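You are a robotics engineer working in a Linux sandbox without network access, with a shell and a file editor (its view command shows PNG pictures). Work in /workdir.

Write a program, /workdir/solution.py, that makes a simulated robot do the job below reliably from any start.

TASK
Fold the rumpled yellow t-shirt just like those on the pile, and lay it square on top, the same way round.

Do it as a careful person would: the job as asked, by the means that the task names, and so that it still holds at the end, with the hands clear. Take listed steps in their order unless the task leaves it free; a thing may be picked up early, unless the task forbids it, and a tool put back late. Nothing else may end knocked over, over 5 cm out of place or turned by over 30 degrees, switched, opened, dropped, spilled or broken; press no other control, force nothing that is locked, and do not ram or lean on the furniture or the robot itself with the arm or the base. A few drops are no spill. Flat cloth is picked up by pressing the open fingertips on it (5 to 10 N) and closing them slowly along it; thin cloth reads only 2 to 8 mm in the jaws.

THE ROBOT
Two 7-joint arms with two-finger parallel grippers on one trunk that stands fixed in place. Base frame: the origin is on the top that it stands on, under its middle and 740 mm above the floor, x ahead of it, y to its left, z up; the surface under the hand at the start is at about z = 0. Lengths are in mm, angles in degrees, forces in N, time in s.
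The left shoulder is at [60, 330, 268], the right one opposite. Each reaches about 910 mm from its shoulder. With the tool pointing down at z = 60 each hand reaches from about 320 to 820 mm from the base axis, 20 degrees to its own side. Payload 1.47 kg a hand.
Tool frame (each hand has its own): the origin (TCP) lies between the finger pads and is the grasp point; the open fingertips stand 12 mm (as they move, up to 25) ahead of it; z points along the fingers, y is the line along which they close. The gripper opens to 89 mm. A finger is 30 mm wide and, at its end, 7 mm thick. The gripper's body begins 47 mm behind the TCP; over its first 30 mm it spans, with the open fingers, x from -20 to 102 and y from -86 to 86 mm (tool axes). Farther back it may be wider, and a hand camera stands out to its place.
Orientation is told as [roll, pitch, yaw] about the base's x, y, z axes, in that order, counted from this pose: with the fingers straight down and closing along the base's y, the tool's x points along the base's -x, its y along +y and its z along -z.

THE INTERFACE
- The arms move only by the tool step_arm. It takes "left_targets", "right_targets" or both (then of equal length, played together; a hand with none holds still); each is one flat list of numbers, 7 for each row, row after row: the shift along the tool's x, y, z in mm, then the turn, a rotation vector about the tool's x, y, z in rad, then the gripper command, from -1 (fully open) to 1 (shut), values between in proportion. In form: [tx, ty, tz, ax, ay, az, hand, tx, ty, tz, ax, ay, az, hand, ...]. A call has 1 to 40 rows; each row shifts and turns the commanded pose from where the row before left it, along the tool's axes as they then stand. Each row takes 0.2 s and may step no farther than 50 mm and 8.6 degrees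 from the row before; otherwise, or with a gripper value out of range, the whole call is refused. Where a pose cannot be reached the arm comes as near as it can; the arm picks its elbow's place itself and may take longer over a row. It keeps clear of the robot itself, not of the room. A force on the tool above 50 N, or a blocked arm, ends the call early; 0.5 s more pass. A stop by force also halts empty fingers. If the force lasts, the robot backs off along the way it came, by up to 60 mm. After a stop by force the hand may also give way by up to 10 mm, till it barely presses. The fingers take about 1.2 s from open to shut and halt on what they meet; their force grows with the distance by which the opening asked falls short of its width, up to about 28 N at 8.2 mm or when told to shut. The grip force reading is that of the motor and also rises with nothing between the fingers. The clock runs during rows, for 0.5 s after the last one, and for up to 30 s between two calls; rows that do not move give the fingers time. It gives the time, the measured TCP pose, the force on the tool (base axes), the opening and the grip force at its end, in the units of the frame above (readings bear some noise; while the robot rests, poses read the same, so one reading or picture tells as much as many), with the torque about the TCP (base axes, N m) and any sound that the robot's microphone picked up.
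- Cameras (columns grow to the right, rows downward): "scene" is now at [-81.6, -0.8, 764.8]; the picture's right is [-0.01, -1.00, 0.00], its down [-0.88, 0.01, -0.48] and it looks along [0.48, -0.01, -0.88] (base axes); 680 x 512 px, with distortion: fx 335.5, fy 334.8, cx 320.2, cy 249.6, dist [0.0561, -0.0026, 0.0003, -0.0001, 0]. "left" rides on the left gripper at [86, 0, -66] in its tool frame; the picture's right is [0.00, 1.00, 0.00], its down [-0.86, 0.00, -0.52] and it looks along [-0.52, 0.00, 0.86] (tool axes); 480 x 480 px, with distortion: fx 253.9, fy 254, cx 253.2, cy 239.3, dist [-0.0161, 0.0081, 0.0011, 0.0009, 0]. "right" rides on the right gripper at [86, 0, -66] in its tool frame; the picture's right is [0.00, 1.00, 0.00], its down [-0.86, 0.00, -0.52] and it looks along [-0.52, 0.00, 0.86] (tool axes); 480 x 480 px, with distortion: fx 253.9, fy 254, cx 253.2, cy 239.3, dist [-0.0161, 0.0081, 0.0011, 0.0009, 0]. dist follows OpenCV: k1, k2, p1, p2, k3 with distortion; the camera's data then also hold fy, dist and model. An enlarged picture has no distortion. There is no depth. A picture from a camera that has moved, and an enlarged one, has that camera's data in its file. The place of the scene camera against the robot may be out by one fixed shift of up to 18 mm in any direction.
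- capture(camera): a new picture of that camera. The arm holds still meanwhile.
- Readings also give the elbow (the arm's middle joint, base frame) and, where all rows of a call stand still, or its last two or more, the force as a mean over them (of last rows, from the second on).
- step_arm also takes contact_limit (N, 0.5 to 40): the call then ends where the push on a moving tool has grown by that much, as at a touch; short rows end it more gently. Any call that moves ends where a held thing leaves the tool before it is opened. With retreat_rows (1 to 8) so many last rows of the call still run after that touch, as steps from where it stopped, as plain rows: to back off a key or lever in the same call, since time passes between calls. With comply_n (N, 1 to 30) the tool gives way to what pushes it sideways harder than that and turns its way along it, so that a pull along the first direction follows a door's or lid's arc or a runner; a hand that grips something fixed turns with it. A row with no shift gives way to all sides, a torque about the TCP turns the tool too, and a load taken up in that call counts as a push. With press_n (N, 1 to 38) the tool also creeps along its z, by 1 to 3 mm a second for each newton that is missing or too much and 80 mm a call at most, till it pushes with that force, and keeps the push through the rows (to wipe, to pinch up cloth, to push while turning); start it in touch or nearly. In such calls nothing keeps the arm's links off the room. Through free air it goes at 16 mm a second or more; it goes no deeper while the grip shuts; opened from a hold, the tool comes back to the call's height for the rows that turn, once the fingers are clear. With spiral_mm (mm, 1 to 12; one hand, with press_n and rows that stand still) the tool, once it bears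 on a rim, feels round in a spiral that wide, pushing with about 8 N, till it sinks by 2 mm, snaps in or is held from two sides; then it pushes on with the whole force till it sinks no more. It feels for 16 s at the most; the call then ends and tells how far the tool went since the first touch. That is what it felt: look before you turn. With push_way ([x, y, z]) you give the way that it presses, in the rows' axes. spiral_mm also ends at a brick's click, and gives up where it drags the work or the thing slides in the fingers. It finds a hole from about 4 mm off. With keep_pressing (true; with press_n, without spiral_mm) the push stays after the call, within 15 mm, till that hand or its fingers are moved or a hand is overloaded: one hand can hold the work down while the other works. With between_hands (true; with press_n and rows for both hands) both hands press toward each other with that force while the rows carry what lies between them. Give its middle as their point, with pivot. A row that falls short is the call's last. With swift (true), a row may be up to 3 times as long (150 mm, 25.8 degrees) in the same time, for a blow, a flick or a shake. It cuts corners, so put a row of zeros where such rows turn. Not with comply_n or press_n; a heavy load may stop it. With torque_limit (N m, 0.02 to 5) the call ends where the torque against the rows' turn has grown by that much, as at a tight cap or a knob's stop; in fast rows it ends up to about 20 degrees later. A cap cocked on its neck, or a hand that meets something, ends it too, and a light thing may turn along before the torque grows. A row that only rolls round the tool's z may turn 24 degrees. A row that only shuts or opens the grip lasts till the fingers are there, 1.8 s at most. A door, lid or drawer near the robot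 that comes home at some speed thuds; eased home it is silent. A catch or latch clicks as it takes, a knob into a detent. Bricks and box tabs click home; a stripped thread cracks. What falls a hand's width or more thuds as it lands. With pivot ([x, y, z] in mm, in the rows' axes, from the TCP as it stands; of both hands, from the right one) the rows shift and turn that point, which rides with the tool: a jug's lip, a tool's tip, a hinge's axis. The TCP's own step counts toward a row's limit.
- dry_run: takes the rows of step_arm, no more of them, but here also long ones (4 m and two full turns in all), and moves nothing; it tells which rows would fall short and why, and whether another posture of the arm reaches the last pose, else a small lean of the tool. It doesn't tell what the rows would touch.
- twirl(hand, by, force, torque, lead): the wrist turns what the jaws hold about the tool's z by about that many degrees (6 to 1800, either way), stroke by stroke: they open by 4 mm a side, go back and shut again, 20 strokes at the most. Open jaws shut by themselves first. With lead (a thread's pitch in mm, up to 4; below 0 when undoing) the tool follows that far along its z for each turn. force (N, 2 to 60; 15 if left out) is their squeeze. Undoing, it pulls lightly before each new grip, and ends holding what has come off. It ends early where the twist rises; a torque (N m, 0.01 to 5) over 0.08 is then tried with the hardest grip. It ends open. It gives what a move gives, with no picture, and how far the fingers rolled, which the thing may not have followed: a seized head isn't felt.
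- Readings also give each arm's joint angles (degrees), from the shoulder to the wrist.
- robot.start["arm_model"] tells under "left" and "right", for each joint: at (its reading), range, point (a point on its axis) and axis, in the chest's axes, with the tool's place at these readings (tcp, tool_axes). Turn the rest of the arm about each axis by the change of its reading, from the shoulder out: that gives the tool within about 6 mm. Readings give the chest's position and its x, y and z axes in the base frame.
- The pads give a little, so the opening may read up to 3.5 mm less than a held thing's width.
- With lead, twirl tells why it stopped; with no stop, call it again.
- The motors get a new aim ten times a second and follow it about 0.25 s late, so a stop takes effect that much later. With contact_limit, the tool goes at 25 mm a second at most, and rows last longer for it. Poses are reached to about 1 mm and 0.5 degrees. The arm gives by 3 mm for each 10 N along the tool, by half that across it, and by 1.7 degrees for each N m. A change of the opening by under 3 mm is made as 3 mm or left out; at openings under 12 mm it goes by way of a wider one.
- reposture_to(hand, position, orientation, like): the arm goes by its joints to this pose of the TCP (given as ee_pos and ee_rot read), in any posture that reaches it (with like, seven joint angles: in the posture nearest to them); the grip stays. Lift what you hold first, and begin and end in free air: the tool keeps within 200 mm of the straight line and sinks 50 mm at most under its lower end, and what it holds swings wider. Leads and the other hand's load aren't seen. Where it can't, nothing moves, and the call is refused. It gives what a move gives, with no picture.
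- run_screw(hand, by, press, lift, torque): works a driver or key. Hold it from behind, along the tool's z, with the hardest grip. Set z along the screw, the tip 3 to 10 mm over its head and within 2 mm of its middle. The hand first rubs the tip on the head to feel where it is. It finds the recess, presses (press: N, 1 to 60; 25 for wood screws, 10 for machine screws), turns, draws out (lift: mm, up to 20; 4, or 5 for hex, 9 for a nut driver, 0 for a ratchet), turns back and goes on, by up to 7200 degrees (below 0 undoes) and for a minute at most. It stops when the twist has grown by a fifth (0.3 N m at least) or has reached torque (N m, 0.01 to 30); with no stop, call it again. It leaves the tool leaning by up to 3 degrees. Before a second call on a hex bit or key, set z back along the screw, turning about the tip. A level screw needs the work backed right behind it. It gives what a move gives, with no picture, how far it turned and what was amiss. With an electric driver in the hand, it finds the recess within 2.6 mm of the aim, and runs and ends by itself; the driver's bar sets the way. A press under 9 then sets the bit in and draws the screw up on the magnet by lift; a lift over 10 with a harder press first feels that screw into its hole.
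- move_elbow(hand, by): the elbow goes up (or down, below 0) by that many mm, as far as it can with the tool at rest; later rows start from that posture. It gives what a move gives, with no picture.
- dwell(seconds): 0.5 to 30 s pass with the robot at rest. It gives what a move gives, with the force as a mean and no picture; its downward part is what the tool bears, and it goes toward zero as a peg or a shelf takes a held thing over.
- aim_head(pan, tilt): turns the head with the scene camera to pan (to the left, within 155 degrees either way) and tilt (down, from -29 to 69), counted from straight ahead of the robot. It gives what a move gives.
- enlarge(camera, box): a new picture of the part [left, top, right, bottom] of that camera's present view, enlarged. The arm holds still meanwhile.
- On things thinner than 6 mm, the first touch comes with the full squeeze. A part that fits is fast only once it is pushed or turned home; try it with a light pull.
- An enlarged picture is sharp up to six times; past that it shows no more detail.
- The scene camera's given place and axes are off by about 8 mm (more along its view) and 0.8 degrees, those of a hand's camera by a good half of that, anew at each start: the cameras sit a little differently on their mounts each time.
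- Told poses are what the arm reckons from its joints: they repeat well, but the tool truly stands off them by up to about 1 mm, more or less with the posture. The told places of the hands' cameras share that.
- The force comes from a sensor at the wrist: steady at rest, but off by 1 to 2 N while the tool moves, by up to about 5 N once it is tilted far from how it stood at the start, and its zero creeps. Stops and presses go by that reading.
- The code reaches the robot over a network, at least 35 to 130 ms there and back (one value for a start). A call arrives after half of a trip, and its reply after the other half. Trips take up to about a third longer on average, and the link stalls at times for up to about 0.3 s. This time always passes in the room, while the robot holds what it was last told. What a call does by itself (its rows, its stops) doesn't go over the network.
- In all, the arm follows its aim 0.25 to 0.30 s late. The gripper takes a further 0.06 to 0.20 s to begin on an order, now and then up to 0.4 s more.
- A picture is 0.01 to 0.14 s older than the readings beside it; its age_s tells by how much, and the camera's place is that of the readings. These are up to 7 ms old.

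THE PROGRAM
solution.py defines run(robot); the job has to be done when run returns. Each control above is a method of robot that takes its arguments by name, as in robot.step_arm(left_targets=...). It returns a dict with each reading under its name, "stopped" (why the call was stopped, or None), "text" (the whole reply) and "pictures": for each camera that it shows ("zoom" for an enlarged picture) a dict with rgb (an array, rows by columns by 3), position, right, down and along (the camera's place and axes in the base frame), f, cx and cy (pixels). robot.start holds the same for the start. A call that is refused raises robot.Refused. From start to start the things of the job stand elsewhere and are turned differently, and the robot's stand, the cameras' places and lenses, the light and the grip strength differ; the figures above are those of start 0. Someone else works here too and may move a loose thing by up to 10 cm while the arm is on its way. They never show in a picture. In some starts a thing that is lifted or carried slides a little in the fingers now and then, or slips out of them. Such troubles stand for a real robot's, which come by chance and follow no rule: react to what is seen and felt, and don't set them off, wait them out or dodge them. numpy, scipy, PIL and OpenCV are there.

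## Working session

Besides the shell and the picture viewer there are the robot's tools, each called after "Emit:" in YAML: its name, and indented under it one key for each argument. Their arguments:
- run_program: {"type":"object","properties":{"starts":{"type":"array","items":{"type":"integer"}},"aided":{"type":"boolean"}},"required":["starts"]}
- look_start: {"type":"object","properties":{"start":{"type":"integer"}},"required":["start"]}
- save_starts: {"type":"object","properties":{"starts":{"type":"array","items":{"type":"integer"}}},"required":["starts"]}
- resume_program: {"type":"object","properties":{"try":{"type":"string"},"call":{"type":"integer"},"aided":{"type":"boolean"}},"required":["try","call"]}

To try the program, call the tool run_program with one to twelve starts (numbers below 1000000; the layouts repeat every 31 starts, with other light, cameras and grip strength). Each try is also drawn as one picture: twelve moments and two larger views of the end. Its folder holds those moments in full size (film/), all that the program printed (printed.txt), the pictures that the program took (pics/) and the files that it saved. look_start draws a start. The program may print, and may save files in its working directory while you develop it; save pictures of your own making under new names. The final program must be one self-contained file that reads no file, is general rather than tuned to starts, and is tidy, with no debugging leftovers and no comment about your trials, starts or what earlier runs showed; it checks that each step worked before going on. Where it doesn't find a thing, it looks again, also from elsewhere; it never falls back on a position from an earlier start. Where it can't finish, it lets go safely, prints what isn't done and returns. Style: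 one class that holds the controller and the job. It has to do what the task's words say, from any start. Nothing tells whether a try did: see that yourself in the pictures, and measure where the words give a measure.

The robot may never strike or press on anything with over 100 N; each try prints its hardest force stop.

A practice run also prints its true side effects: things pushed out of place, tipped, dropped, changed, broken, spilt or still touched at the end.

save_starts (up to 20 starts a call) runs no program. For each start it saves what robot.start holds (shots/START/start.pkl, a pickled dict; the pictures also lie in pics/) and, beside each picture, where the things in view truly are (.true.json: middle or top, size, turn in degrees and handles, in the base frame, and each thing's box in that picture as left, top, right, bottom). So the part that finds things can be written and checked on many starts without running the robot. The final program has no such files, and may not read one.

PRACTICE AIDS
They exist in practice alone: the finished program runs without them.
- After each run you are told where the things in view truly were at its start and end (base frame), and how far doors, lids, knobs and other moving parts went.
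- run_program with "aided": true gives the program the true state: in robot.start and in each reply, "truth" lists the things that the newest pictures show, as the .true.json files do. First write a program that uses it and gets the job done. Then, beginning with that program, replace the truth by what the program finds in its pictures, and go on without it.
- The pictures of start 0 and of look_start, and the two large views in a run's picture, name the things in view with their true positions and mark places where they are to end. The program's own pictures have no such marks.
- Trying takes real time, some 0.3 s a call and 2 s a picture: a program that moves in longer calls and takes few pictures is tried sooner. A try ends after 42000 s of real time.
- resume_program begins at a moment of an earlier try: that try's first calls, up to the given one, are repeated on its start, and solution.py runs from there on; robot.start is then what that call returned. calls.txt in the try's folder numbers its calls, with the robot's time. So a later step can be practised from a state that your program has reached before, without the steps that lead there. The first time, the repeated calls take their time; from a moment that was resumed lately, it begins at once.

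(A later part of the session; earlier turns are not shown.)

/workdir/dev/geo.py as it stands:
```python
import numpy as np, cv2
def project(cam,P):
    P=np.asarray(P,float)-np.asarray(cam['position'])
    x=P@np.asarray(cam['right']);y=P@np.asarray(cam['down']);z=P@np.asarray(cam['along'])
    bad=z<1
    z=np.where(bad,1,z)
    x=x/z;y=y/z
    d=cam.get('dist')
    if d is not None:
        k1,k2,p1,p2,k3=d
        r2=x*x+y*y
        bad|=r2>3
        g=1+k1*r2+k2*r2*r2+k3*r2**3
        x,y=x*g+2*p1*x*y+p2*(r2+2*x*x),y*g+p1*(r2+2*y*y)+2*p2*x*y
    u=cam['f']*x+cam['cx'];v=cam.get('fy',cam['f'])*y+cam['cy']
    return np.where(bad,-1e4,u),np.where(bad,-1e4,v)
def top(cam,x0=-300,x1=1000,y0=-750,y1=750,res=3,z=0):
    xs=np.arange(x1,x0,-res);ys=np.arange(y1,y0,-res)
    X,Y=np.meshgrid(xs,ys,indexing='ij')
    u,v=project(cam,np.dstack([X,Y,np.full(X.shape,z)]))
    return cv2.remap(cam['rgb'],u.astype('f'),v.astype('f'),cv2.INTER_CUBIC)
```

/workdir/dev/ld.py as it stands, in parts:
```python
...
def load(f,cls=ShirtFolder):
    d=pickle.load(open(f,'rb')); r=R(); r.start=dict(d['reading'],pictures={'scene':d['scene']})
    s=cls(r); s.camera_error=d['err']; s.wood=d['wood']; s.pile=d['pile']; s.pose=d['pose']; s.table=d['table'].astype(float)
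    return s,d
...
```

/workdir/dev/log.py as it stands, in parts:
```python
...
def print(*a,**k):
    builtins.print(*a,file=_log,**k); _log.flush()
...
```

```bash
cd /workdir/dev; cat x2.py; echo ------; cat x3.py; echo -----; cat mock.py; cat kin.py
```

```text
class Exp(Resumed):
    def pinch(s,poses,hover=90):
        paths={}
        for hand,pose in poses.items():
            back=-s.attitude(hand,pose[None])[0].apply([0,0,1])
            up=lambda d:np.r_[pose[:3]+[0,0,d],pose[3:]]
            paths[hand]=[s.clear_of_cloth(hand,hover),s.goal(hand,z=hover,start=pose),up(14),pose]
        s.travel(paths,[60,100,36,14])
        rows={h:[s.goal(h,z=s.pose[h][2]-0.2*(i%2==0),opening=f*p[6]) for i,f in enumerate((1,1,.8,.6,.4,.2,0,0,0))] for h,p in poses.items()}
        s.move(rows,press_n=7)
    def withdraw(s,hands,opening,d=45):
        s.move({h:[s.goal(h,z=s.pose[h][2]+k*0.5*opening/2*np.sin(np.radians(length(s.pose[h][4:6]))),opening=opening) for k in (1,2,2.02)] for h in hands})
        P={}
        for h in hands:
            p=s.pose[h].copy(); p[:3]-=d*s.attitude(h,p[None])[0].apply([0,0,1]); P[h]=p
        s.move(P,20); s.park(hands)
    def under(s,F,side,stations,c=92,W=50,H=170,lean=45,over=0):
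        out=unit(F[2]+90*side); pts=placed([[x,c*side] for x in stations],F[:2],F[2]); al=unit(bearing(pts[1]-pts[0]))
        plans=[]
        for order in(HANDS,HANDS[::-1]):
            opt={}
            for h,p,k in zip(order,pts,(-1,1)):
                q=p+4*k*al
                opt[h]=[[s.tip_pose(h,p,6,hd,(0,0),W),s.tip_pose(h,q-30*out,30,hd),s.tip_pose(h,q-(H-20)*out,H-20,hd),
                         s.tip_pose(h,q-(70-over)*out,58,hd,-lean/2*out),s.tip_pose(h,q-(14-over)*out,14,hd,-lean*out)] for hd in s.headings(h,p,F[2])]
            plans.append(s.choose(opt))
        cost,P=min(plans,key=lambda p:p[0]); print('under',side,cost)
        s.pinch({h:p[0] for h,p in P.items()})
        s.travel({h:p[1:] for h,p in P.items()},[30,30,22,22])
        s.withdraw(HANDS,24)
        cloth,_=s.look(placed(SHIRT,F[:2],F[2])); print('edges',*s.edges(cloth,F,np.arange(30.,391,30)),sep='\n')
        return cloth
    def cross(s,F,cloth,c=212,W=50,lean=40):
        r,l=s.edges(cloth,F,np.array([c*1.]));pts=placed([[c,l[0]-17],[c,r[0]+17]],F[:2],F[2]); out=-unit(F[2]); al=unit(bearing(pts[1]-pts[0]))
        plans=[]
        for order in(HANDS,HANDS[::-1]):
            opt={}
            for h,p,k in zip(order,pts,(-1,1)):
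                q=p+3*k*al; a=-12*k*al
                opt[h]=[[s.tip_pose(h,p,9,hd,a,W),s.tip_pose(h,q-10*out,50,hd,a),s.tip_pose(h,q-110*out,235,hd,a),s.tip_pose(h,q-205*out,225,hd,a),
                         s.tip_pose(h,q-190*out,190,hd,a),s.tip_pose(h,q-70*out,66,hd,a-lean/2*out),s.tip_pose(h,q-14*out,20,hd,a-lean*out)] for hd in s.headings(h,p,F[2]+90)]
            plans.append(s.choose(opt))
        cost,P=min(plans,key=lambda p:p[0]); print('cross',cost)
        s.pinch({h:p[0] for h,p in P.items()})
        s.travel({h:p[1:4] for h,p in P.items()},30)
        s.zoom(at_height(placed(SHIRT[[1,4,8,11,13]],F[:2],F[2]),np.array([0,250,250,0,250]))); s.cam(*HANDS)
        s.travel({h:p[4:] for h,p in P.items()},22)
        s.withdraw(HANDS,30)
    def carry(s,B,size,W=40):
        loc=np.array([[size[0]/2-62,size[1]/2-17],[-size[0]/2+26,size[1]/2-17]]); top=s.pile[3]+8
        turn=wrap(s.pile[2]-B[2]); out=unit(s.pile[2]+90); opt={}
        for h,l,k in zip(HANDS,loc,(1,-1)):
            p=placed(l,B[:2],B[2]); inw=-unit(B[2]+90); o=[]
            for hd in s.headings(h,p,B[2]+90):
                a=lambda d:-12*k*unit(d)
                path=[s.tip_pose(h,p,12,hd,a(B[2]),W),s.tip_pose(h,p+20*inw,50,hd,a(B[2])),s.tip_pose(h,p+110*inw,200,hd,a(B[2]))]
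                q=placed(l,s.pile[:2],s.pile[2]); c0=placed([loc[:,0].mean(),loc[0,1]-110],B[:2],B[2]); c1=placed([loc[:,0].mean(),loc[0,1]-165],s.pile[:2],s.pile[2])
                for f in(.25,.5,.75,1):
                    d=B[2]+f*turn; c=c0+f*(c1-c0)
                    path.append(s.tip_pose(h,placed([l[0]-loc[:,0].mean()+3*k,0],c,d),280,hd+f*turn,a(d)))
                q=q+3*k*unit(s.pile[2])
                path+=[s.tip_pose(h,q-160*out,top+165,hd+turn,a(d)),s.tip_pose(h,q-40*out,top+40,hd+turn,a(d)),s.tip_pose(h,q,top+10,hd+turn,a(d))]
                o.append(path)
            opt[h]=o
        cost,P=s.choose(opt); print('carry',cost,[round(s.clearance({h:P[h][i] for h in HANDS})) for i in range(10)])
        s.pinch({h:p[0] for h,p in P.items()})
        s.travel({h:p[1:5] for h,p in P.items()},30)
        s.zoom(at_height(P['left'][4][:2]+250*unit(np.arange(0,360,45)),np.array([0,300]*4))); s.cam(*HANDS)
        s.travel({h:p[5:7] for h,p in P.items()},30)
        s.travel({h:p[7:] for h,p in P.items()},22)
        s.withdraw(HANDS,W)
        s.zoom(at_height(s.pile[:2]+200*unit(np.arange(0,360,45)),top))
    def script(s):
        F=np.array([669,98,175.])
        s.under(F,1,(14,392),88,over=12)
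        cloth=s.under(F,-1,(14,392),80,over=4)
        s.cross(F,cloth)
        s.carry(*s.measure_bundle(F))
------
class Exp(Resumed):
    def pinch(s,poses,hover=90):
        paths={}
        for hand,pose in poses.items():
            back=-s.attitude(hand,pose[None])[0].apply([0,0,1])
            up=lambda d:np.r_[pose[:3]+[0,0,d],pose[3:]]
            paths[hand]=[s.clear_of_cloth(hand,hover),s.goal(hand,z=hover,start=pose),up(14),pose]
        s.travel(paths,[60,100,36,14])
        rows={h:[s.goal(h,z=s.pose[h][2]-0.2*(i%2==0),opening=f*p[6]) for i,f in enumerate((1,1,.8,.6,.4,.2,0,0,0))] for h,p in poses.items()}
        s.move(rows,press_n=7)
    def withdraw(s,hands,opening,d=45):
        s.move({h:[s.goal(h,z=s.pose[h][2]+k*0.5*opening/2*np.sin(np.radians(length(s.pose[h][4:6]))),opening=opening) for k in (1,2,2.02)] for h in hands})
        P={}
        for h in hands:
            p=s.pose[h].copy(); p[:3]-=d*s.attitude(h,p[None])[0].apply([0,0,1]); P[h]=p
        s.move(P,20); s.park(hands)
    def under(s,F,side,stations,c=92,W=50,H=170,lean=45,over=0):
        out=unit(F[2]+90*side); pts=placed([[x,c*side] for x in stations],F[:2],F[2]); al=unit(bearing(pts[1]-pts[0]))
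        plans=[]
        for order in(HANDS,HANDS[::-1]):
            opt={}
            for h,p,k in zip(order,pts,(-1,1)):
                q=p+4*k*al
                opt[h]=[[s.tip_pose(h,p,6,hd,(0,0),W),s.tip_pose(h,q-30*out,30,hd),s.tip_pose(h,q-(H-20)*out,H-20,hd),
                         s.tip_pose(h,q-(70-over)*out,58,hd,-lean/2*out),s.tip_pose(h,q-(14-over)*out,14,hd,-lean*out)] for hd in s.headings(h,p,F[2])]
            plans.append(s.choose(opt))
        cost,P=min(plans,key=lambda p:p[0]); print('under',side,cost)
        s.pinch({h:p[0] for h,p in P.items()})
        s.travel({h:p[1:] for h,p in P.items()},[30,30,22,22])
        s.withdraw(HANDS,24)
        cloth,_=s.look(placed(SHIRT,F[:2],F[2])); print('edges',*s.edges(cloth,F,np.arange(30.,391,30)),sep='\n')
        return cloth
    def cross(s,F,cloth,c=212,W=50,inset=38):
        r,l=s.edges(cloth,F,np.array([c*1.]));pts=placed([[c,l[0]-inset],[c,r[0]+inset]],F[:2],F[2]); out=-unit(F[2]); al=unit(bearing(pts[1]-pts[0]))
        opt={}
        for h,p,k,lean in zip(HANDS[::-1],pts,(-1,1),(-10,40)):
            q=p+2*k*al; a=-18*k*al; hd=bearing(k*al); hd=bearing(p-SHOULDER[h])+wrap(hd-bearing(p-SHOULDER[h]))
            opt[h]=[[s.tip_pose(h,p,11,hd,a,W),s.tip_pose(h,q-10*out,50,hd,a),s.tip_pose(h,q-70*out,225,hd,a),s.tip_pose(h,q-205*out,225,hd,a),
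                     s.tip_pose(h,q-190*out,190,hd,a),s.tip_pose(h,q-70*out,66,hd,a-lean/2*out),s.tip_pose(h,q-14*out,20,hd,a-lean*out)]]
        cost,P=s.choose(opt); print('cross',cost,s.clearance({h:p[0] for h,p in P.items()}))
        s.pinch({h:p[0] for h,p in P.items()})
        s.travel({h:p[1:3] for h,p in P.items()},40)
        s.zoom(at_height(P['left'][2][:2]+[0,-50]+150*unit(np.arange(0,360,45)),np.array([0,250]*4))); s.cam(*HANDS)
        s.travel({h:p[3:] for h,p in P.items()},[40,30,30,24])
        s.withdraw(HANDS,30)
    def script(s):
        F=np.array([669,98,175.])
        s.under(F,1,(14,392),80,over=14,H=180)
        cloth=s.under(F,-1,(14,392),76,over=4,H=175)
        s.cross(F,cloth)
        s.measure_bundle(F)
-----
"""crude offline stand-in for the robot: for catching logic / reach bugs only"""
import numpy as np,cv2,pickle,json,sys,os
from scipy.spatial.transform import Rotation as Rot
from scipy.spatial import Delaunay
import kin
from geo import project
HALF=np.array([[0,0],[0,150],[270,146],[255,205],[355,232],[402,150],[430,62],[412,0]],float)
if os.path.exists('/workdir/dev/half.npy'): HALF=np.load('/workdir/dev/half.npy')
POLY=np.vstack([HALF[1:],HALF[-2:0:-1]*[1,-1]])
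def mesh(h=26):
    B=[]
    for a,b in zip(POLY,np.roll(POLY,-1,0)):
        n=max(1,int(round(np.linalg.norm(b-a)/h))); B+=[a+(b-a)*k/n for k in range(n)]
    c=POLY.astype('f')
    I=[(x,y+(h/2 if i%2 else 0)) for i,x in enumerate(np.arange(0,460,h*.87)) for y in np.arange(-260,261,h)]
    V=np.array(B+[p for p in I if cv2.pointPolygonTest(c,tuple(map(float,p)),True)>h*.55])
    T=Delaunay(V).simplices
    T=np.array([t for t in T if cv2.pointPolygonTest(c,tuple(map(float,V[t].mean(0))),True)>1])
    E={}
    for t in T:
        for k in range(3): E.setdefault(tuple(sorted((t[k],t[k-1]))),[]).append(t[k-2])
    return V,T,np.array(list(E)),np.array([v for v in E.values() if len(v)==2])
def layouts():
    return pickle.load(open('/workdir/dev/layouts.pkl','rb'))
class Refused(Exception): pass
class Mock:
    Refused=Refused
    def __init__(s,start,out=None,flat=None):
        s.out=out; s.n=0; s.clock=0; s.rng=np.random.default_rng(start); s.issues=[]
        st=pickle.load(open(f'/workdir/shots/{start%31}/start.pkl','rb')); L=layouts()[start%31]
        s.tablepoly,s.pile,heap=L['table'],L['pile'].copy(),L['heap']
        s.cam={k:v for k,v in st['pictures']['scene'].items() if k!='rgb'}
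        s.err=np.r_[s.rng.normal(0,7,3),s.rng.normal(0,.008,3)]
        s.q={h:np.array(st[h+'_joint angles']) for h in('left','right')}
        s.cmd={h:kin.fk(h,s.q[h])[:2] for h in s.q}; s.cur=dict(s.cmd); s.w={h:88.8 for h in s.q}; s.held={h:None for h in s.q}; s.F={h:np.zeros(3) for h in s.q}
        s.V,s.T,s.E,s.B=mesh(); V=s.V
        s.rest=np.linalg.norm(V[s.E[:,0]]-V[s.E[:,1]],axis=1); s.brest=np.linalg.norm(V[s.B[:,0]]-V[s.B[:,1]],axis=1)
        s.A=np.zeros((len(V),len(s.E)),'f'); s.A[s.E[:,0],np.arange(len(s.E))]=1; s.A[s.E[:,1],np.arange(len(s.E))]=-1
        from scipy.sparse import csr_matrix
        s.A=csr_matrix(s.A)
        s.key=[np.argmin(np.linalg.norm(V-p,axis=1)) for p in(HALF[1],HALF[1]*[1,-1],HALF[4],HALF[4]*[1,-1],HALF[-1])]
        s.land=np.zeros(len(V))
        from scipy.sparse.csgraph import shortest_path
        s.G=np.linalg.norm(V[:,None]-V,axis=-1)
        if flat is None:
            U=V-[215,0]; tri=lambda x,a:np.abs((x-a)%(4*a)-2*a)-a
            X=np.c_[tri(U[:,0]+.3*U[:,1],85),tri(U[:,1]-.2*U[:,0]+20,80)]; X[:,0]+=np.maximum(0,40-s.G[s.key[4]]*.6)*np.sign(X[s.key[4],0])
            a=np.arctan2(*(heap[1]-heap[0])[::-1])-np.arctan2(*X[s.key[4]][::-1])
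            X=X@np.array([[np.cos(a),np.sin(a)],[-np.sin(a),np.cos(a)]])+heap[0]; s.awake=0
        else:
            a=np.radians(flat[2]); X=((V-[215,0])*[1,-1])@np.array([[np.cos(a),np.sin(a)],[-np.sin(a),np.cos(a)]])+flat[:2]; s.awake=0
        s.X=np.c_[X,np.full(len(V),2.)]; s.vel=s.X*0
        s.start=s.reading(); s.start['pictures']={'scene':s.render(s.cam)}; s.start['arm_model']=st['arm_model']
    def floor(s,X):
        a=np.radians(s.pile[2]); d=(X[:,:2]-s.pile[:2])@np.array([[np.cos(a),-np.sin(a)],[np.sin(a),np.cos(a)]])
        return np.where((abs(d[:,0])<112)&(abs(d[:,1])<92)&(X[:,2]>40),64,2.)
    def sim(s,old,dur):
        s.clock+=dur
        if any(v is not None for v in s.held.values()): s.awake=1.
        if s.awake<=0: return
        s.awake-=dur; n=int(round(dur/.01)); dt=.01
        for k in range(n):
            t=(k+1)/n; s.vel[:,2]-=9810*dt*.6; s.vel*=.96; P=s.X+s.vel*dt; pins=[]
            fl=s.floor(s.X)
            for h,v in s.held.items():
                if v is not None:
                    p=old[h][0]*(1-t)+s.cur[h][0]*t; R=old[h][1]*(1-t)+s.cur[h][1]*t
                    pins.append((v[0],p+v[1]@R.T))
            touch=P[:,2]<=fl; P[touch,:2]=s.X[touch,:2]; base=P.copy()
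            for it in range(14):
                d=P[s.E[:,0]]-P[s.E[:,1]]; l=np.sqrt((d*d).sum(1))+1e-6
                c=(l-s.rest)/l; c=np.where(c<0,c*.3,c)
                P-=.33*(s.A@(d*c[:,None]))
                for i,x in pins:
                    if it%4==1:
                        d=P-x[0]; l=np.linalg.norm(d,axis=1)+1e-6; P=x[0]+d*np.minimum(1,(s.G[i[0]]*1.01+8)/l)[:,None]
                    P[i]=x
                P[:,2]=np.maximum(P[:,2],fl)
            on=P[:,2]<=fl+.01
            for i,x in pins: on[i]=False
            m=P[on,:2]-s.X[on,:2]; l=np.linalg.norm(m,axis=1,keepdims=True)+1e-9; P[on,:2]=s.X[on,:2]+m*np.maximum(0,1-.5/l)
            s.land[P[:,2]>fl+15]=s.clock+t*dur
            s.vel=(P-s.X)/dt; s.vel[on]*=.3; s.X=P
    def truth(s):
        K=np.round(s.X[s.key]).tolist()
        return [{'name':'daisy t-shirt','centre':np.round(s.X.mean(0)).tolist(),'own_corners':K[:4],'neck':K[4],'lies_open':0},{'name':'folded daisy t-shirt','centre':[*s.pile[:2],52],'yaw':s.pile[2]-90}]
    def reading(s,stopped=None):
        r={'stopped':stopped,'text':'','pictures':{},'clock':round(s.clock,1),'truth':s.truth()}
        for h in s.q:
            p,R=s.cur[h]
            r.update({h+'_ee_pos':np.round(p,1).tolist(),h+'_ee_rot':Rot.from_matrix(R@kin.R0).as_euler('xyz',degrees=True).tolist(),h+'_wrist_force':s.F[h].tolist(),h+'_gripper_width':round(s.w[h],1),h+'_finger_force':0,h+'_joint angles':s.q[h].tolist(),h+'_elbow':kin.fk(h,s.q[h])[3][3].tolist()})
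        return r
    def issue(s,*a): s.issues.append(a); print('MOCK!',round(s.clock,1),*a)
    def step_arm(s,left_targets=None,right_targets=None,swift=False,contact_limit=None,press_n=None,**kw):
        A={h:np.array(v,float).reshape(-1,7) for h,v in(('left',left_targets),('right',right_targets)) if v is not None}
        k=3 if swift else 1
        assert len({len(a) for a in A.values()})==1
        for h,a in A.items():
            if not 1<=len(a)<=40 or np.linalg.norm(a[:,:3],axis=1).max()>50*k or np.degrees(np.linalg.norm(a[:,3:6],axis=1).max())>8.6*k or abs(a[:,6]).max()>1 or not np.isfinite(a).all(): raise Refused('rows '+str(a))
        stop=None; short=set()
        for i in range(len(a)):
            old=dict(s.cur)
            for h,a in A.items():
                p,R=s.cmd[h]; p,R=p+R@a[i,:3],R@Rot.from_rotvec(a[i,3:6]).as_matrix()
                s.F[h]=np.zeros(3)
                if press_n: p=np.r_[p[:2],s.floor(np.array([[*p[:2],100.]]))[0]+24]; s.F[h]=np.array([0,0,press_n*1.])
                s.cmd[h]=p,R
                q=s.q[h].copy(); q[2]*=.85; q,e,an=kin.ik(h,p,R,q,25); s.q[h]=q
                if e>3 or an>2:
                    if h not in short: s.issue('short',h,np.round(p),round(e),round(an),np.round(q))
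                    short.add(h); s.cur[h]=kin.fk(h,q)[:2]
                else: s.cur[h]=p,R
                p,R=s.cur[h]; w=(1-a[i,6])*44.4; d=(s.X-p)@R
                if p[2]<20: s.issue('low',h,p)
                if contact_limit and p[2]-24<s.floor(np.array([[*p[:2],100.]]))[0]+1: stop='touch'
                if w<5 and s.w[h]>=5 and s.held[h] is None:
                    j=np.flatnonzero((abs(d[:,0])<20)&(abs(d[:,1])<24)&(d[:,2]<36)&(d[:,2]>-30))
                    if len(j): j=j[np.argsort(np.linalg.norm(d[j,:2],axis=1))]; s.held[h]=j,d[j]*[1,.6,1]
                if w>=8: s.held[h]=None
                s.w[h]=max(w,4 if s.held[h] is not None else 0)
            if all(v is not None for v in s.held.values()):
                over=np.linalg.norm(s.cur['left'][0]-s.cur['right'][0])-s.G[np.ix_(s.held['left'][0],s.held['right'][0])].min()-15
                if over>0 and contact_limit: stop='taut'
                if over>75: s.issue('overstretched',round(over))
            s.sim(old,.2)
            if s.check: s.check(s)
            if stop: break
        for h in short: s.cmd[h]=s.cur[h]
        s.sim(s.cur,.5); s.clock+=.1
        return s.reading(stop)
    check=None
    def dwell(s,seconds): s.sim(s.cur,seconds); return s.reading()
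    def reposture_to(s,hand,position,orientation,like):
        s.cmd[hand]=s.cur[hand]=np.array(position,float),kin.rpy(*orientation); s.q[hand]=kin.ik(hand,*s.cur[hand],like)[0]; s.clock+=3; return s.reading()
    def aim_head(s,pan,tilt):
        R=Rot.from_euler('ZY',[pan,tilt],degrees=True).as_matrix()
        s.cam.update(along=R[:,0],right=-R[:,1],down=-R[:,2],position=np.array([-70,0,775.])); return s.reading()
    def render(s,cam):
        c=dict(cam); R=Rot.from_rotvec(s.err[3:]); c['position']=cam['position']+s.err[:3]
        for k in('right','down','along'): c[k]=R.apply(cam[k])
        im=np.zeros((512,680,3),'uint8'); im[:]=(80,42,30); items=[]
        def px(P): return np.round(np.clip(np.stack(project(c,P),-1),-5000,5000)*16).astype('int32')
        def poly(P,col,hull=False):
            p=px(P); cv2.fillPoly(im,[cv2.convexHull(p) if hull else p],col,cv2.LINE_AA,4)
        T=np.vstack([np.linspace(a,b,12) for a,b in zip(s.tablepoly,np.roll(s.tablepoly,-1,0))]); poly(np.c_[T,np.zeros(len(T))],(160,128,98))
        a=np.radians(s.pile[2]); M=np.array([[np.cos(a),np.sin(a)],[-np.sin(a),np.cos(a)]])
        O=np.array([[-.5,-.5],[.43,-.5],[.5,-.3],[.5,.3],[.43,.5],[-.5,.5]])*[216,175]@M+s.pile[:2]
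        poly(np.vstack([np.c_[O,[z]*6] for z in(8,55)]),(190,145,48),True)
        ring=np.c_[np.cos(t:=np.linspace(0,6.28,20)),np.sin(t)]
        for r,col in((52,(205,200,190)),(17,(175,60,70))): poly(np.c_[(ring*r+[-46,0])@M+s.pile[:2],[55]*20],col)
        X=s.X; N=np.cross(X[s.T[:,1]]-X[s.T[:,0]],X[s.T[:,2]]-X[s.T[:,0]]); C=X[s.T].mean(1); front=((c['position']-C)*N).sum(1)>0
        U=s.V[s.T].mean(1); r=np.linalg.norm(U-[290,0],axis=1); P=px(X)
        for i in range(len(s.T)):
            col=(190,145,48)
            if front[i] and r[i]<52: col=(205,200,190) if r[i]>17 else (175,60,70)
            items.append((np.linalg.norm(C[i]-c['position']) if C[i,2]>75 else 5000-s.land[s.T[i]].mean(),P[s.T[i]],col))
        for h in s.q:
            p,R=s.cur[h]; Pj=kin.fk(h,s.q[h])[3]; w=s.w[h]/2
            box=lambda lo,hi:p+np.array([[x,y,z] for x in(lo[0],hi[0]) for y in(lo[1],hi[1]) for z in(lo[2],hi[2])])@R.T
            for lo,hi,col in(((-15,w,-47),(15,w+7,24.5),(20,20,20)),((-15,-w-7,-47),(15,-w,24.5),(20,20,20)),((-28,-40,-230),(28,40,-47),(200,200,200)),((72,-15,-85),(100,15,-55),(20,20,20))):
                b=box(lo,hi); items.append((np.linalg.norm(b.mean(0)-c['position']),cv2.convexHull(px(b)),col))
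            for a,b in((p-247*R[:,2],Pj[4]),(Pj[4],Pj[3]),(Pj[3],Pj[0]),(Pj[0],Pj[0]*[1,1,0])):
                for x in np.linspace(a,b,9):
                    if (x-c['position'])@c['along']>120: items.append((np.linalg.norm(x-c['position']),px(x+52*(ring[:,:1]*c['right']+ring[:,1:]*c['down'])),(200,200,200)))
        for d,p,col in sorted(items,key=lambda t:-t[0]): cv2.fillPoly(im,[p],col,cv2.LINE_8,4)
        s.n+=1
        if s.out: cv2.imwrite(f'{s.out}/{s.n:03d}.png',im[...,::-1])
        return dict(cam,rgb=im)
    def capture(s,camera):
        r=s.reading(); r['pictures']={camera:s.render(s.cam)}; return r
    def enlarge(s,camera,box):
        assert box[0]>=0 and box[1]>=0 and box[2]<=680 and box[3]<=512 and box[2]>box[0] and box[3]>box[1],box
        k=min(680/(box[2]-box[0]),512/(box[3]-box[1])); c={a:b for a,b in s.cam.items() if a not in('dist','fy')}
        c.update(f=c['f']*k,cx=340+(c['cx']-(box[0]+box[2])/2)*k,cy=256+(c['cy']-(box[1]+box[3])/2)*k)
        r=s.reading(); r['pictures']={'zoom':s.render(c)}; return r
if __name__=='__main__':
    import shutil,runpy,time
    for st in map(int,sys.argv[1:]):
        out=f'/tmp/mock/start{st}'; shutil.rmtree(out,ignore_errors=True); os.makedirs(out); os.chdir(out)
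        m=Mock(st,out); t=time.time(); runpy.run_path('/workdir/solution.py')['run'](m)
        print('== start',st,'clock',round(m.clock),'issues',len(m.issues),'real',round(time.time()-t))
import numpy as np,pickle
from scipy.spatial.transform import Rotation as Rot
R0=np.diag([-1.,1,-1])
def rpy(r,p,y): return Rot.from_euler('xyz',[r,p,y],degrees=True).as_matrix()@R0
M=pickle.load(open('/workdir/shots/0/start.pkl','rb'))['arm_model']
CH=np.array([0,0,268.])
def rod(a,t):
    K=np.array([[0,-a[2],a[1]],[a[2],0,-a[0]],[-a[1],a[0],0]]);return np.eye(3)+np.sin(t)*K+(1-np.cos(t))*K@K
def fk(h,q):
    m=M[h];R=np.eye(3);t=np.zeros(3);A=[];P=[]
    for a,p,d in zip(np.array(m['axis']),np.array(m['point']),np.radians(np.array(q)-m['at'])):
        a=a/np.linalg.norm(a)
        A.append(R@a);P.append(R@p+t+CH);Q=rod(a,d)
        t=t+R@(p-Q@p);R=R@Q
    return R@m['tcp']+t+CH,R@np.array(m['tool_axes']).T,np.array(A),np.array(P)
def ik(h,p,R,q,it=60):
    q=np.array(q,float);lo,hi=np.array(M[h]['range']).T
    for i in range(it):
        x,Q,A,P=fk(h,q)
        e=np.r_[(p-x)/300,Rot.from_matrix(R@Q.T).as_rotvec()]
        if np.abs(e).max()<1e-3:break
        J=np.vstack([np.cross(A,x-P).T/300,A.T])
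        w=np.ones(7)
        for k in range(2):
            dq=np.degrees(w*((J*w).T@np.linalg.solve((J*w)@(J*w).T+1e-3*np.eye(6),e)))
            w=np.where(((q>=hi-1)&(dq>0))|((q<=lo+1)&(dq<0)),0,w)
        dq*=min(1,10/max(np.abs(dq).max(),1e-9))
        q=np.clip(q+dq,lo+1,hi-1)
    x,Q,A,P=fk(h,q)
    return q,np.linalg.norm(x-p),np.degrees(Rot.from_matrix(R@Q.T).magnitude())
if __name__=='__main__':
    q0=M['left']['at']
    print(fk('left',[96.8, -8.0, -38.6, 137.7, -6.9, 49.0, -116.9])[0])
    for pitch,yaw in((0,0),(-30,-30),(-60,-30),(-90,-30)):
      print(pitch,yaw,'max z at rows x, cols y')
      for x in(250,350,450,550,650):
        row=[]
        for y in(300,150,0,-150,-300):
            best=-1;q=q0
            for z in range(20,1100,40):
                q,e,a=ik('left',np.array([x,y,z]),rpy(0,pitch,yaw),q)
                if e<2 and a<1:best=z
            row.append(best)
        print(x,row)
```

```bash
cd /workdir; ls runs; for d in runs/009_start*; do echo == $d; grep -E "^(hanging|match|flat|Starting|The shirt|TIMEOUT|take)" $d/log.txt | cut -c1-170 | head -14; done
```

```text
003_start0
004_start11
004_start12
004_start17
004_start3
004_start4
004_start9
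005_start4
006_start11
006_start12
006_start13
006_start17
006_start20
006_start24
006_start28
006_start3
006_start30
006_start5
006_start8
006_start9
007_start13
008_start12
009_start13
009_start15
009_start16
009_start18
009_start2
009_start22
009_start23
009_start25
009_start30
009_start4
009_start7
009_start8
010_start30
011_start30
012_start30
013_start30
== runs/009_start13
The shirt is not folded on the pile: the pile is not in sight.
== runs/009_start15
take {'right': [248.0, -32.0, 30.0, 102.0, 0.0, -0.0, 50.0]} 29
take {'left': [304.0, -98.0, 30.0, -85.0, -0.0, 0.0, 50.0]} 27
hanging 439 237.0 0
match [ 431.  175. -113.] 418 {'hem': 1, 'sleeve': 0, 'cuff': 1, 'any': 1} {'left': np.float64(-0.423946826873987), 'right': np.float64(395.38870667893093)}
take {'left': [556.0, 102.0, 30.0, 23.0, 0.0, 0.0, 50.0]} 44
hanging 437 306.0 0
match [188. 194. -46.] 322 {'hem': 0, 'sleeve': 1, 'cuff': 0, 'any': 1} {'left': np.float64(80.5412513604358), 'right': np.float64(391.48706246624283)}
take {'right': [583.0, 115.0, 30.0, 34.0, 0.0, 0.0, 50.0]} 39
hanging 317 429.0 4734
match [ 506.  -38. -185.] 215 {'hem': 1, 'sleeve': 0, 'cuff': 0, 'any': 1} {'left': np.float64(327.50486205702083), 'right': np.float64(300.40914112620914)}
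take {'right': [468.0, -173.0, 30.0, -73.0, 0.0, -0.0, 50.0]} 37
hanging 529 291.0 0
Starting over: the hands do not hold the hem's corners.
take {'right': [340.0, 112.0, 30.0, 10.0, -0.0, -0.0, 50.0]} 20
== runs/009_start16
The shirt is not folded on the pile: the pile is not in sight.
== runs/009_start18
take {'left': [222.0, 184.0, 30.0, -65.0, -0.0, 0.0, 50.0]} 26
take {'right': [335.0, 104.0, 30.0, 100.0, 0.0, -0.0, 50.0]} 54
hanging 438 273.0 0
match [382. -65. 121.] 348 {'hem': 1, 'sleeve': 0, 'cuff': 1, 'any': 1} {'left': np.float64(375.6428567533002), 'right': np.float64(9.575362220732472)}
take {'right': [490.0, 26.0, 31.0, -11.0, 0.0, -0.0, 50.0]} 68
hanging 427 300.0 0
match [ 309.  292. -139.] 138 {'hem': 0, 'sleeve': 0, 'cuff': 0, 'any': 1} {'left': np.float64(13.371216675696452), 'right': np.float64(289.49664972755903)}
take {'left': [499.0, 7.0, 30.0, -21.0, 0.0, -0.0, 50.0]} 40
hanging 280 453.0 27
match [ 40. -38.  27.] 116 {'hem': 0, 'sleeve': 0, 'cuff': 0, 'any': 1} {'left': np.float64(175.0926450549758), 'right': np.float64(52.32355222304934)}
take {'left': [491.0, -51.0, 30.0, -14.0, 0.0, -0.0, 50.0]} 45
hanging 432 345.0 6669
match [ 222. -128.   79.] 293 {'hem': 0, 'sleeve': 1, 'cuff': 1, 'any': 1} {'left': np.float64(409.3766250341148), 'right': np.float64(-15.327059423555745)}
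take {'left': [504.0, 153.0, 30.0, 8.0, 0.0, 0.0, 50.0]} 44
== runs/009_start2
take {'right': [274.0, 269.0, 30.0, -73.0, -0.0, 0.0, 50.0]} 286
Starting over: a hand did not get to its place.
take {'right': [327.0, 193.0, 30.0, -42.0, -0.0, 0.0, 50.0]} 271
take {'left': [340.0, 93.0, 30.0, -73.0, -0.0, 0.0, 50.0]} 26
hanging 465 228.0 0
match [ 356.  382. -117.] 476 {'hem': 1, 'sleeve': 0, 'cuff': 0, 'any': 1} {'left': np.float64(4.953139673734775), 'right': np.float64(413.659458059441)}
take {'left': [476.0, 300.0, 30.0, 23.0, 0.0, 0.0, 50.0]} 44
hanging 452 294.0 0
match [ 404.  341. -121.] 431 {'hem': 1, 'sleeve': 0, 'cuff': 0, 'any': 1} {'left': np.float64(-11.151213016920643), 'right': np.float64(407.0423677546099)}
take {'right': [523.0, 264.0, 30.0, 30.0, 0.0, 0.0, 50.0]} 273
hanging 313 447.0 5139
Starting over: a hand did not get to its place.
The shirt is not folded on the pile: the shirt could not be folded.
== runs/009_start22
take {'right': [183.0, 115.0, 30.0, -58.0, -0.0, 0.0, 50.0]} 56
take {'left': [299.0, -11.0, 30.0, -56.0, -0.0, 0.0, 50.0]} 25
hanging 464 225.0 0
match [ 481.  285. -106.] 505 {'hem': 1, 'sleeve': 0, 'cuff': 1, 'any': 1} {'left': np.float64(-4.856597407030872), 'right': np.float64(409.41204285992944)}
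take {'left': [613.0, 227.0, 30.0, 32.0, 0.0, 0.0, 50.0]} 115
hanging 452 309.0 0
match [ 379.  229. -121.] 451 {'hem': 1, 'sleeve': 0, 'cuff': 0, 'any': 1} {'left': np.float64(-7.690085803711959), 'right': np.float64(408.9778390117916)}
take {'right': [494.0, 151.0, 30.0, 27.0, 0.0, 0.0, 50.0]} 42
hanging 294 453.0 3006
flat [153. -17.  10.] -177 0.816 0.0
take {'left': [155.0, 57.0, 31.0, -35.0, -0.0, 0.0, 50.0], 'right': [190.0, -154.0, 31.0, 56.0, -0.0, -0.0, 50.0]} 174
hanging 276 423.0 5292
flat [154.  16.   3.] 368 0.988 0.0
take {'left': [177.0, 138.0, 30.0, -42.0, -0.0, 0.0, 50.0], 'right': [180.0, -126.0, 30.0, 48.0, -0.0, -0.0, 50.0]} 27
== runs/009_start23
take {'right': [266.0, -26.0, 31.0, -24.0, -0.0, 0.0, 50.0]} 27
take {'left': [419.0, -11.0, 30.0, -110.0, 0.0, 0.0, 50.0]} 608
hanging 464 318.0 0
match [ 515. -237.  175.] 575 {'hem': 2, 'sleeve': 0, 'cuff': 0, 'any': 1} {'left': np.float64(293.279443798158), 'right': np.float64(252.76629057788625)}
take {'left': [509.0, -93.0, 30.0, -146.0, 0.0, 0.0, 50.0], 'right': [480.0, -371.0, 30.0, 121.0, 0.0, -0.0, 50.0]} 623
hanging 307 435.0 3240
flat [ 271. -221.    4.] 261 0.921 0.0
take {'left': [307.0, -86.0, 30.0, -41.0, -0.0, 0.0, 50.0], 'right': [328.0, -356.0, 30.0, 49.0, -0.0, -0.0, 50.0]} 601
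hanging 297 375.0 4032
flat [ 244. -181.    6.] 360 0.927 0.0
take {'left': [275.0, -47.0, 30.0, -39.0, -0.0, 0.0, 50.0], 'right': [328.0, -327.0, 30.0, 51.0, -0.0, -0.0, 50.0]} 601
Starting over: the shirt does not lie flat.
take {'right': [322.0, -323.0, 30.0, 61.0, -0.0, -0.0, 50.0]} 25
take {'left': [361.0, 20.0, 30.0, -98.0, 0.0, 0.0, 50.0]} 606
== runs/009_start25
take {'right': [329.0, 107.0, 31.0, -71.0, -0.0, 0.0, 50.0]} 401
take {'left': [360.0, 78.0, 30.0, -45.0, -0.0, 0.0, 50.0]} 24
hanging 396 258.0 0
match [ 394.  337. -114.] 363 {'hem': 1, 'sleeve': 0, 'cuff': 1, 'any': 1} {'left': np.float64(34.81892705022022), 'right': np.float64(392.07808264322284)}
take {'left': [521.0, 270.0, 30.0, 30.0, 0.0, 0.0, 50.0]} 45
hanging 445 297.0 0
match [ 398.  336. -110.] 448 {'hem': 1, 'sleeve': 0, 'cuff': 0, 'any': 1} {'left': np.float64(-12.325958861163741), 'right': np.float64(398.81036073094157)}
take {'right': [524.0, 271.0, 30.0, 35.0, 0.0, 0.0, 50.0]} 394
hanging 329 429.0 3006
flat [244. 134. -16.] 122 0.947 0.0
take {'left': [303.0, 259.0, 30.0, -61.0, -0.0, 0.0, 50.0], 'right': [229.0, 3.0, 31.0, 29.0, -0.0, -0.0, 50.0]} 380
hanging 282 441.0 4239
flat [250. 111. -10.] 144 0.979 0.0
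take {'left': [291.0, 231.0, 31.0, -55.0, -0.0, 0.0, 50.0], 'right': [242.0, -29.0, 30.0, 35.0, -0.0, -0.0, 50.0]} 380
== runs/009_start30
take {'right': [285.0, 229.0, 31.0, -40.0, -0.0, 0.0, 50.0]} 211
take {'left': [368.0, -4.0, 31.0, -45.0, -0.0, 0.0, 50.0]} 24
hanging 459 243.0 0
match [ 388.  284. -116.] 464 {'hem': 1, 'sleeve': 0, 'cuff': 1, 'any': 1} {'left': np.float64(3.1028655820224884), 'right': np.float64(408.92257846817495)}
take {'left': [508.0, 207.0, 30.0, 26.0, 0.0, 0.0, 50.0]} 45
hanging 448 315.0 0
match [ 388.  268. -109.] 454 {'hem': 1, 'sleeve': 0, 'cuff': 1, 'any': 1} {'left': np.float64(-11.717244455100548), 'right': np.float64(408.446017681279)}
take {'right': [522.0, 213.0, 30.0, 32.0, 0.0, 0.0, 50.0]} 213
hanging 304 441.0 2538
flat [237. -61.  10.] 3 0.865 0.0
take {'left': [222.0, 85.0, 30.0, -35.0, -0.0, 0.0, 50.0], 'right': [266.0, -154.0, 30.0, 55.0, -0.0, -0.0, 50.0]} 199
hanging 260 357.0 1773
Starting over: the hands do not hold the hem's corners.
take {'right': [311.0, 258.0, 30.0, -62.0, -0.0, 0.0, 50.0]} 223
== runs/009_start4
take {'right': [269.0, 235.0, 30.0, -42.0, -0.0, 0.0, 50.0]} 275
take {'left': [409.0, 75.0, 30.0, -76.0, -0.0, 0.0, 50.0]} 27
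hanging 466 255.0 0
match [ 415.  403. -115.] 446 {'hem': 1, 'sleeve': 0, 'cuff': 0, 'any': 1} {'left': np.float64(-3.070816545520323), 'right': np.float64(415.08499154533234)}
take {'left': [537.0, 330.0, 30.0, 29.0, 0.0, 0.0, 50.0]} 45
hanging 461 300.0 0
match [ 373.  395. -109.] 444 {'hem': 1, 'sleeve': 0, 'cuff': 1, 'any': 1} {'left': np.float64(-19.72854920504612), 'right': np.float64(409.8614449446275)}
take {'right': [500.0, 333.0, 28.0, 46.0, 0.0, 0.0, 50.0]} 271
hanging 319 456.0 5337
flat [218. 143. -20.] 197 0.937 0.0
take {'left': [290.0, 261.0, 30.0, -65.0, -0.0, 0.0, 50.0], 'right': [192.0, 7.0, 30.0, 25.0, -0.0, -0.0, 50.0]} 263
hanging 293 393.0 5400
flat [181. 139. -26.] 280 0.895 0.0
take {'left': [281.0, 249.0, 30.0, -70.0, -0.0, 0.0, 50.0], 'right': [193.0, -10.0, 30.0, 19.0, -0.0, -0.0, 50.0]} 263
== runs/009_start7
take {'right': [252.0, 181.0, 30.0, -61.0, -0.0, 0.0, 50.0]} 249
take {'left': [354.0, 66.0, 30.0, -97.0, 0.0, 0.0, 50.0]} 29
hanging 424 234.0 0
match [ 505.  339. -112.] 400 {'hem': 1, 'sleeve': 0, 'cuff': 1, 'any': 1} {'left': np.float64(23.546577001815585), 'right': np.float64(412.2453571960214)}
take {'left': [628.0, 273.0, 30.0, 28.0, 0.0, 0.0, 50.0]} 45
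hanging 454 309.0 0
match [ 384.  370. -109.] 444 {'hem': 1, 'sleeve': 0, 'cuff': 0, 'any': 1} {'left': np.float64(-16.88425857417682), 'right': np.float64(409.76822682296427)}
take {'right': [511.0, 308.0, 29.0, 42.0, 0.0, 0.0, 50.0]} 240
hanging 321 441.0 6102
flat [233. 103. -17.] -35 0.87 0.0
take {'left': [304.0, 170.0, 30.0, -62.0, -0.0, 0.0, 50.0], 'right': [212.0, -39.0, 30.0, 28.0, -0.0, -0.0, 50.0]} 229
hanging 270 327.0 6138
Starting over: the hands do not hold the hem's corners.
take {'right': [291.0, 58.0, 30.0, 64.0, -0.0, -0.0, 50.0]} 229
== runs/009_start8
take {'right': [399.0, 25.0, 30.0, 123.0, 0.0, -0.0, 50.0]} 35
take {'left': [289.0, -81.0, 31.0, -76.0, -0.0, 0.0, 50.0]} 27
hanging 446 228.0 0
match [440. -41. 154.] 339 {'hem': 2, 'sleeve': 0, 'cuff': 0, 'any': 1} {'left': np.float64(278.8188799520322), 'right': np.float64(86.16415819364617)}
take {'left': [488.0, 96.0, 30.0, 23.0, 0.0, 0.0, 50.0], 'right': [393.0, -178.0, 30.0, 81.0, -0.0, -0.0, 50.0]} 44
hanging 323 450.0 0
flat [642.  -7. 172.] 279 0.823 0.0
take {'left': [644.0, 136.0, 30.0, 38.0, 0.0, 0.0, 50.0], 'right': [639.0, -161.0, 30.0, -52.0, 0.0, -0.0, 50.0]} 40
hanging 333 453.0 0
flat [638.  -3. 172.] 194 0.824 0.0
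take {'left': [633.0, 136.0, 30.0, 37.0, 0.0, 0.0, 50.0], 'right': [641.0, -157.0, 30.0, -53.0, 0.0, -0.0, 50.0]} 40
Starting over: the shirt does not lie flat.
take {'right': [636.0, 139.0, 30.0, 32.0, 0.0, 0.0, 50.0]} 84
take {'left': [407.0, 37.0, 30.0, -129.0, 0.0, 0.0, 50.0]} 40
```

```bash
cd /workdir/dev; python3 -c "
import pickle,numpy as np
L=pickle.load(open('layouts.pkl','rb'))
for i in range(31):
    l=L[i]; p=l['pile']; a=np.radians(p[2]); u=np.array([np.cos(a),np.sin(a)]); v=np.array([-u[1],u[0]])
    c=1 if abs((p[2]+180)%360-180)<90 else -1
    q=p[:2]-90*u
    r=[np.linalg.norm(q+c*s*57*v-[60,330*s]) for s in(1,-1)]
    q2=p[:2]+95*u
    r2=[np.linalg.norm(q2+c*s*57*v-[60,330*s]) for s in(1,-1)]
    print(i,np.round(p),'end r',np.round(r),'top r',np.round(r2),'table',np.round(l['table']).astype(int).tolist(),'heap',np.round(l['heap'][0]))
"; grep -A2 -E "^edges|^bundle" ../runs/012*/log.txt ../runs/013*/log.txt | grep -v "t=" | cut -c1-200
```

```text
0 [ 280. -265.  -29.] end r [529. 128.] top r [677. 277.] table [[686, 540], [-109, 526], [-88, -670], [707, -657]] heap [276. -11.]
1 [ 518. -266.   68.] end r [756. 479.] top r [657. 562.] table [[132, 593], [-437, 34], [402, -820], [971, -261]] heap [190. -10.]
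2 [ 302. -238.   31.] end r [582. 194.] top r [555. 365.] table [[638, 736], [-161, 736], [-162, -469], [638, -470]] heap [269. 144.]
3 [ 302. -350.    3.] end r [645. 175.] top r [703. 347.] table [[667, 506], [-133, 499], [-122, -698], [678, -691]] heap [295. -15.]
4 [ 274. -212.   -4.] end r [496. 138.] top r [583. 310.] table [[-123, 686], [-144, -532], [656, -546], [677, 672]] heap [327. 125.]
5 [ 318. -359.  -25.] end r [632. 158.] top r [771. 342.] table [[690, 536], [-110, 536], [-111, -656], [689, -656]] heap [324. -53.]
6 [ 515. -295.   21.] end r [698. 395.] top r [750. 564.] table [[63, 672], [-491, 89], [380, -737], [933, -154]] heap [173.  52.]
7 [ 328. -267.  -19.] end r [552. 169.] top r [686. 340.] table [[698, 574], [-101, 574], [-102, -644], [698, -644]] heap [272.  58.]
8 [305. 484. 201.] end r [391. 867.] top r [220. 748.] table [[764, 806], [-60, 806], [-61, -394], [764, -394]] heap [329. 126.]
9 [ 390. -361.   25.] end r [714. 298.] top r [716. 442.] table [[-92, 563], [-102, -625], [687, -632], [697, 556]] heap [379. -25.]
10 [646. 104.  96.] end r [721. 635.] top r [645. 736.] table [[902, 376], [-298, 377], [-298, -415], [902, -416]] heap [311.  39.]
11 [331. 433. 207.] end r [379. 842.] top r [195. 702.] table [[779, 696], [-49, 689], [-38, -538], [790, -531]] heap [328.  -6.]
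12 [ 261. -313.    2.] end r [599. 121.] top r [653. 300.] table [[688, 551], [-112, 544], [-102, -653], [698, -646]] heap [395. -13.]
13 [ 280. -408.  -22.] end r [670. 151.] top r [792. 332.] table [[710, 556], [-96, 556], [-97, -646], [710, -646]] heap [336.  34.]
14 [ 367. -277.   -6.] end r [585. 212.] top r [693. 396.] table [[579, 586], [-221, 579], [-210, -621], [590, -614]] heap [239.  87.]
15 [303. 436. 197.] end r [364. 815.] top r [190. 704.] table [[626, 707], [-174, 700], [-163, -494], [637, -487]] heap [237.  88.]
16 [ 301. -444.   -4.] end r [728. 221.] top r [800. 376.] table [[-136, 516], [-168, -693], [632, -714], [664, 495]] heap [266. -58.]
17 [391. 372. 151.] end r [440. 719.] top r [308. 732.] table [[678, 675], [-99, 662], [-78, -538], [699, -525]] heap [315. -62.]
18 [ 320. -341.   30.] end r [684. 235.] top r [654. 371.] table [[-196, 539], [-206, -655], [594, -662], [604, 532]] heap [238.  64.]
19 [ 280. -205.  -18.] end r [478. 153.] top r [606. 296.] table [[588, 574], [-212, 574], [-213, -610], [587, -610]] heap [174.  19.]
20 [ 373. -374.  -26.] end r [665. 215.] top r [813. 398.] table [[687, 483], [-113, 469], [-92, -743], [708, -729]] heap [359. -89.]
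21 [ 396. -252.   -7.] end r [574. 242.] top r [692. 423.] table [[642, 587], [-158, 580], [-147, -620], [653, -613]] heap [333.  43.]
22 [ 283. -331.   18.] end r [646. 176.] top r [649. 332.] table [[-136, 512], [-146, -679], [654, -686], [664, 505]] heap [226.   0.]
23 [379. 208. 163.] end r [432. 600.] top r [248. 553.] table [[747, 609], [-51, 602], [-40, -595], [758, -588]] heap [ 347. -109.]
24 [ 321. -415.  -16.] end r [692. 196.] top r [805. 375.] table [[678, 520], [-122, 520], [-123, -674], [677, -674]] heap [314.  23.]
25 [ 331. -249.   13.] end r [570. 196.] top r [612. 379.] table [[710, 556], [-96, 556], [-97, -646], [710, -646]] heap [323. -15.]
26 [ 293. -505.   19.] end r [821. 307.] top r [810. 395.] table [[596, 472], [-203, 473], [-204, -736], [596, -736]] heap [199. -32.]
27 [ 380. -116.  -10.] end r [445. 281.] top r [587. 428.] table [[654, 710], [-146, 710], [-147, -496], [653, -496]] heap [271. 116.]
28 [ 403. -310.   12.] end r [650. 272.] top r [706. 448.] table [[715, 555], [-98, 547], [-88, -682], [725, -675]] heap [370. -27.]
29 [ 399. -183.   -4.] end r [516. 264.] top r [637. 438.] table [[-134, 728], [-155, -469], [645, -482], [666, 714]] heap [280. 131.]
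30 [ 367. -325.   27.] end r [676. 267.] top r [670. 418.] table [[684, 605], [-116, 598], [-105, -593], [695, -586]] heap [351. 123.]
../runs/012_start30/log.txt:edges
../runs/012_start30/log.txt-[-148. -148. -147. -149. -148. -149. -149. -148. -168. -171. -174. -164.
../runs/012_start30/log.txt- -120.]
--
../runs/012_start30/log.txt:edges
../runs/012_start30/log.txt-[ -82.  -84.  -84.  -86.  -86.  -86.  -87.  -88.  -91.  -94.  -96. -100.
../runs/012_start30/log.txt-  -97.]
--
../runs/012_start30/log.txt:bundle [366. 119. 180.] [228. 234.]
../runs/012_start30/log.txt-carry 442.7440122366892 [39, 58, 58, 64, 64, 64, 68, 67, 53, 47]
--
../runs/013_start30/log.txt:edges
../runs/013_start30/log.txt-[-146. -146. -147. -147. -148. -147. -147. -148. -168. -171. -174. -164.
../runs/013_start30/log.txt- -118.]
--
../runs/013_start30/log.txt:edges
../runs/013_start30/log.txt-[-74. -76. -77. -78. -80. -81. -81. -82. -81. -83. -86. -89. -89.]
../runs/013_start30/log.txt-[96. 96. 97. 95. 96. 95. 95. 94. 92. 91. 92. 92. 93.]
--
../runs/013_start30/log.txt:bundle [364.6 117.  178. ] [224. 196.]
```

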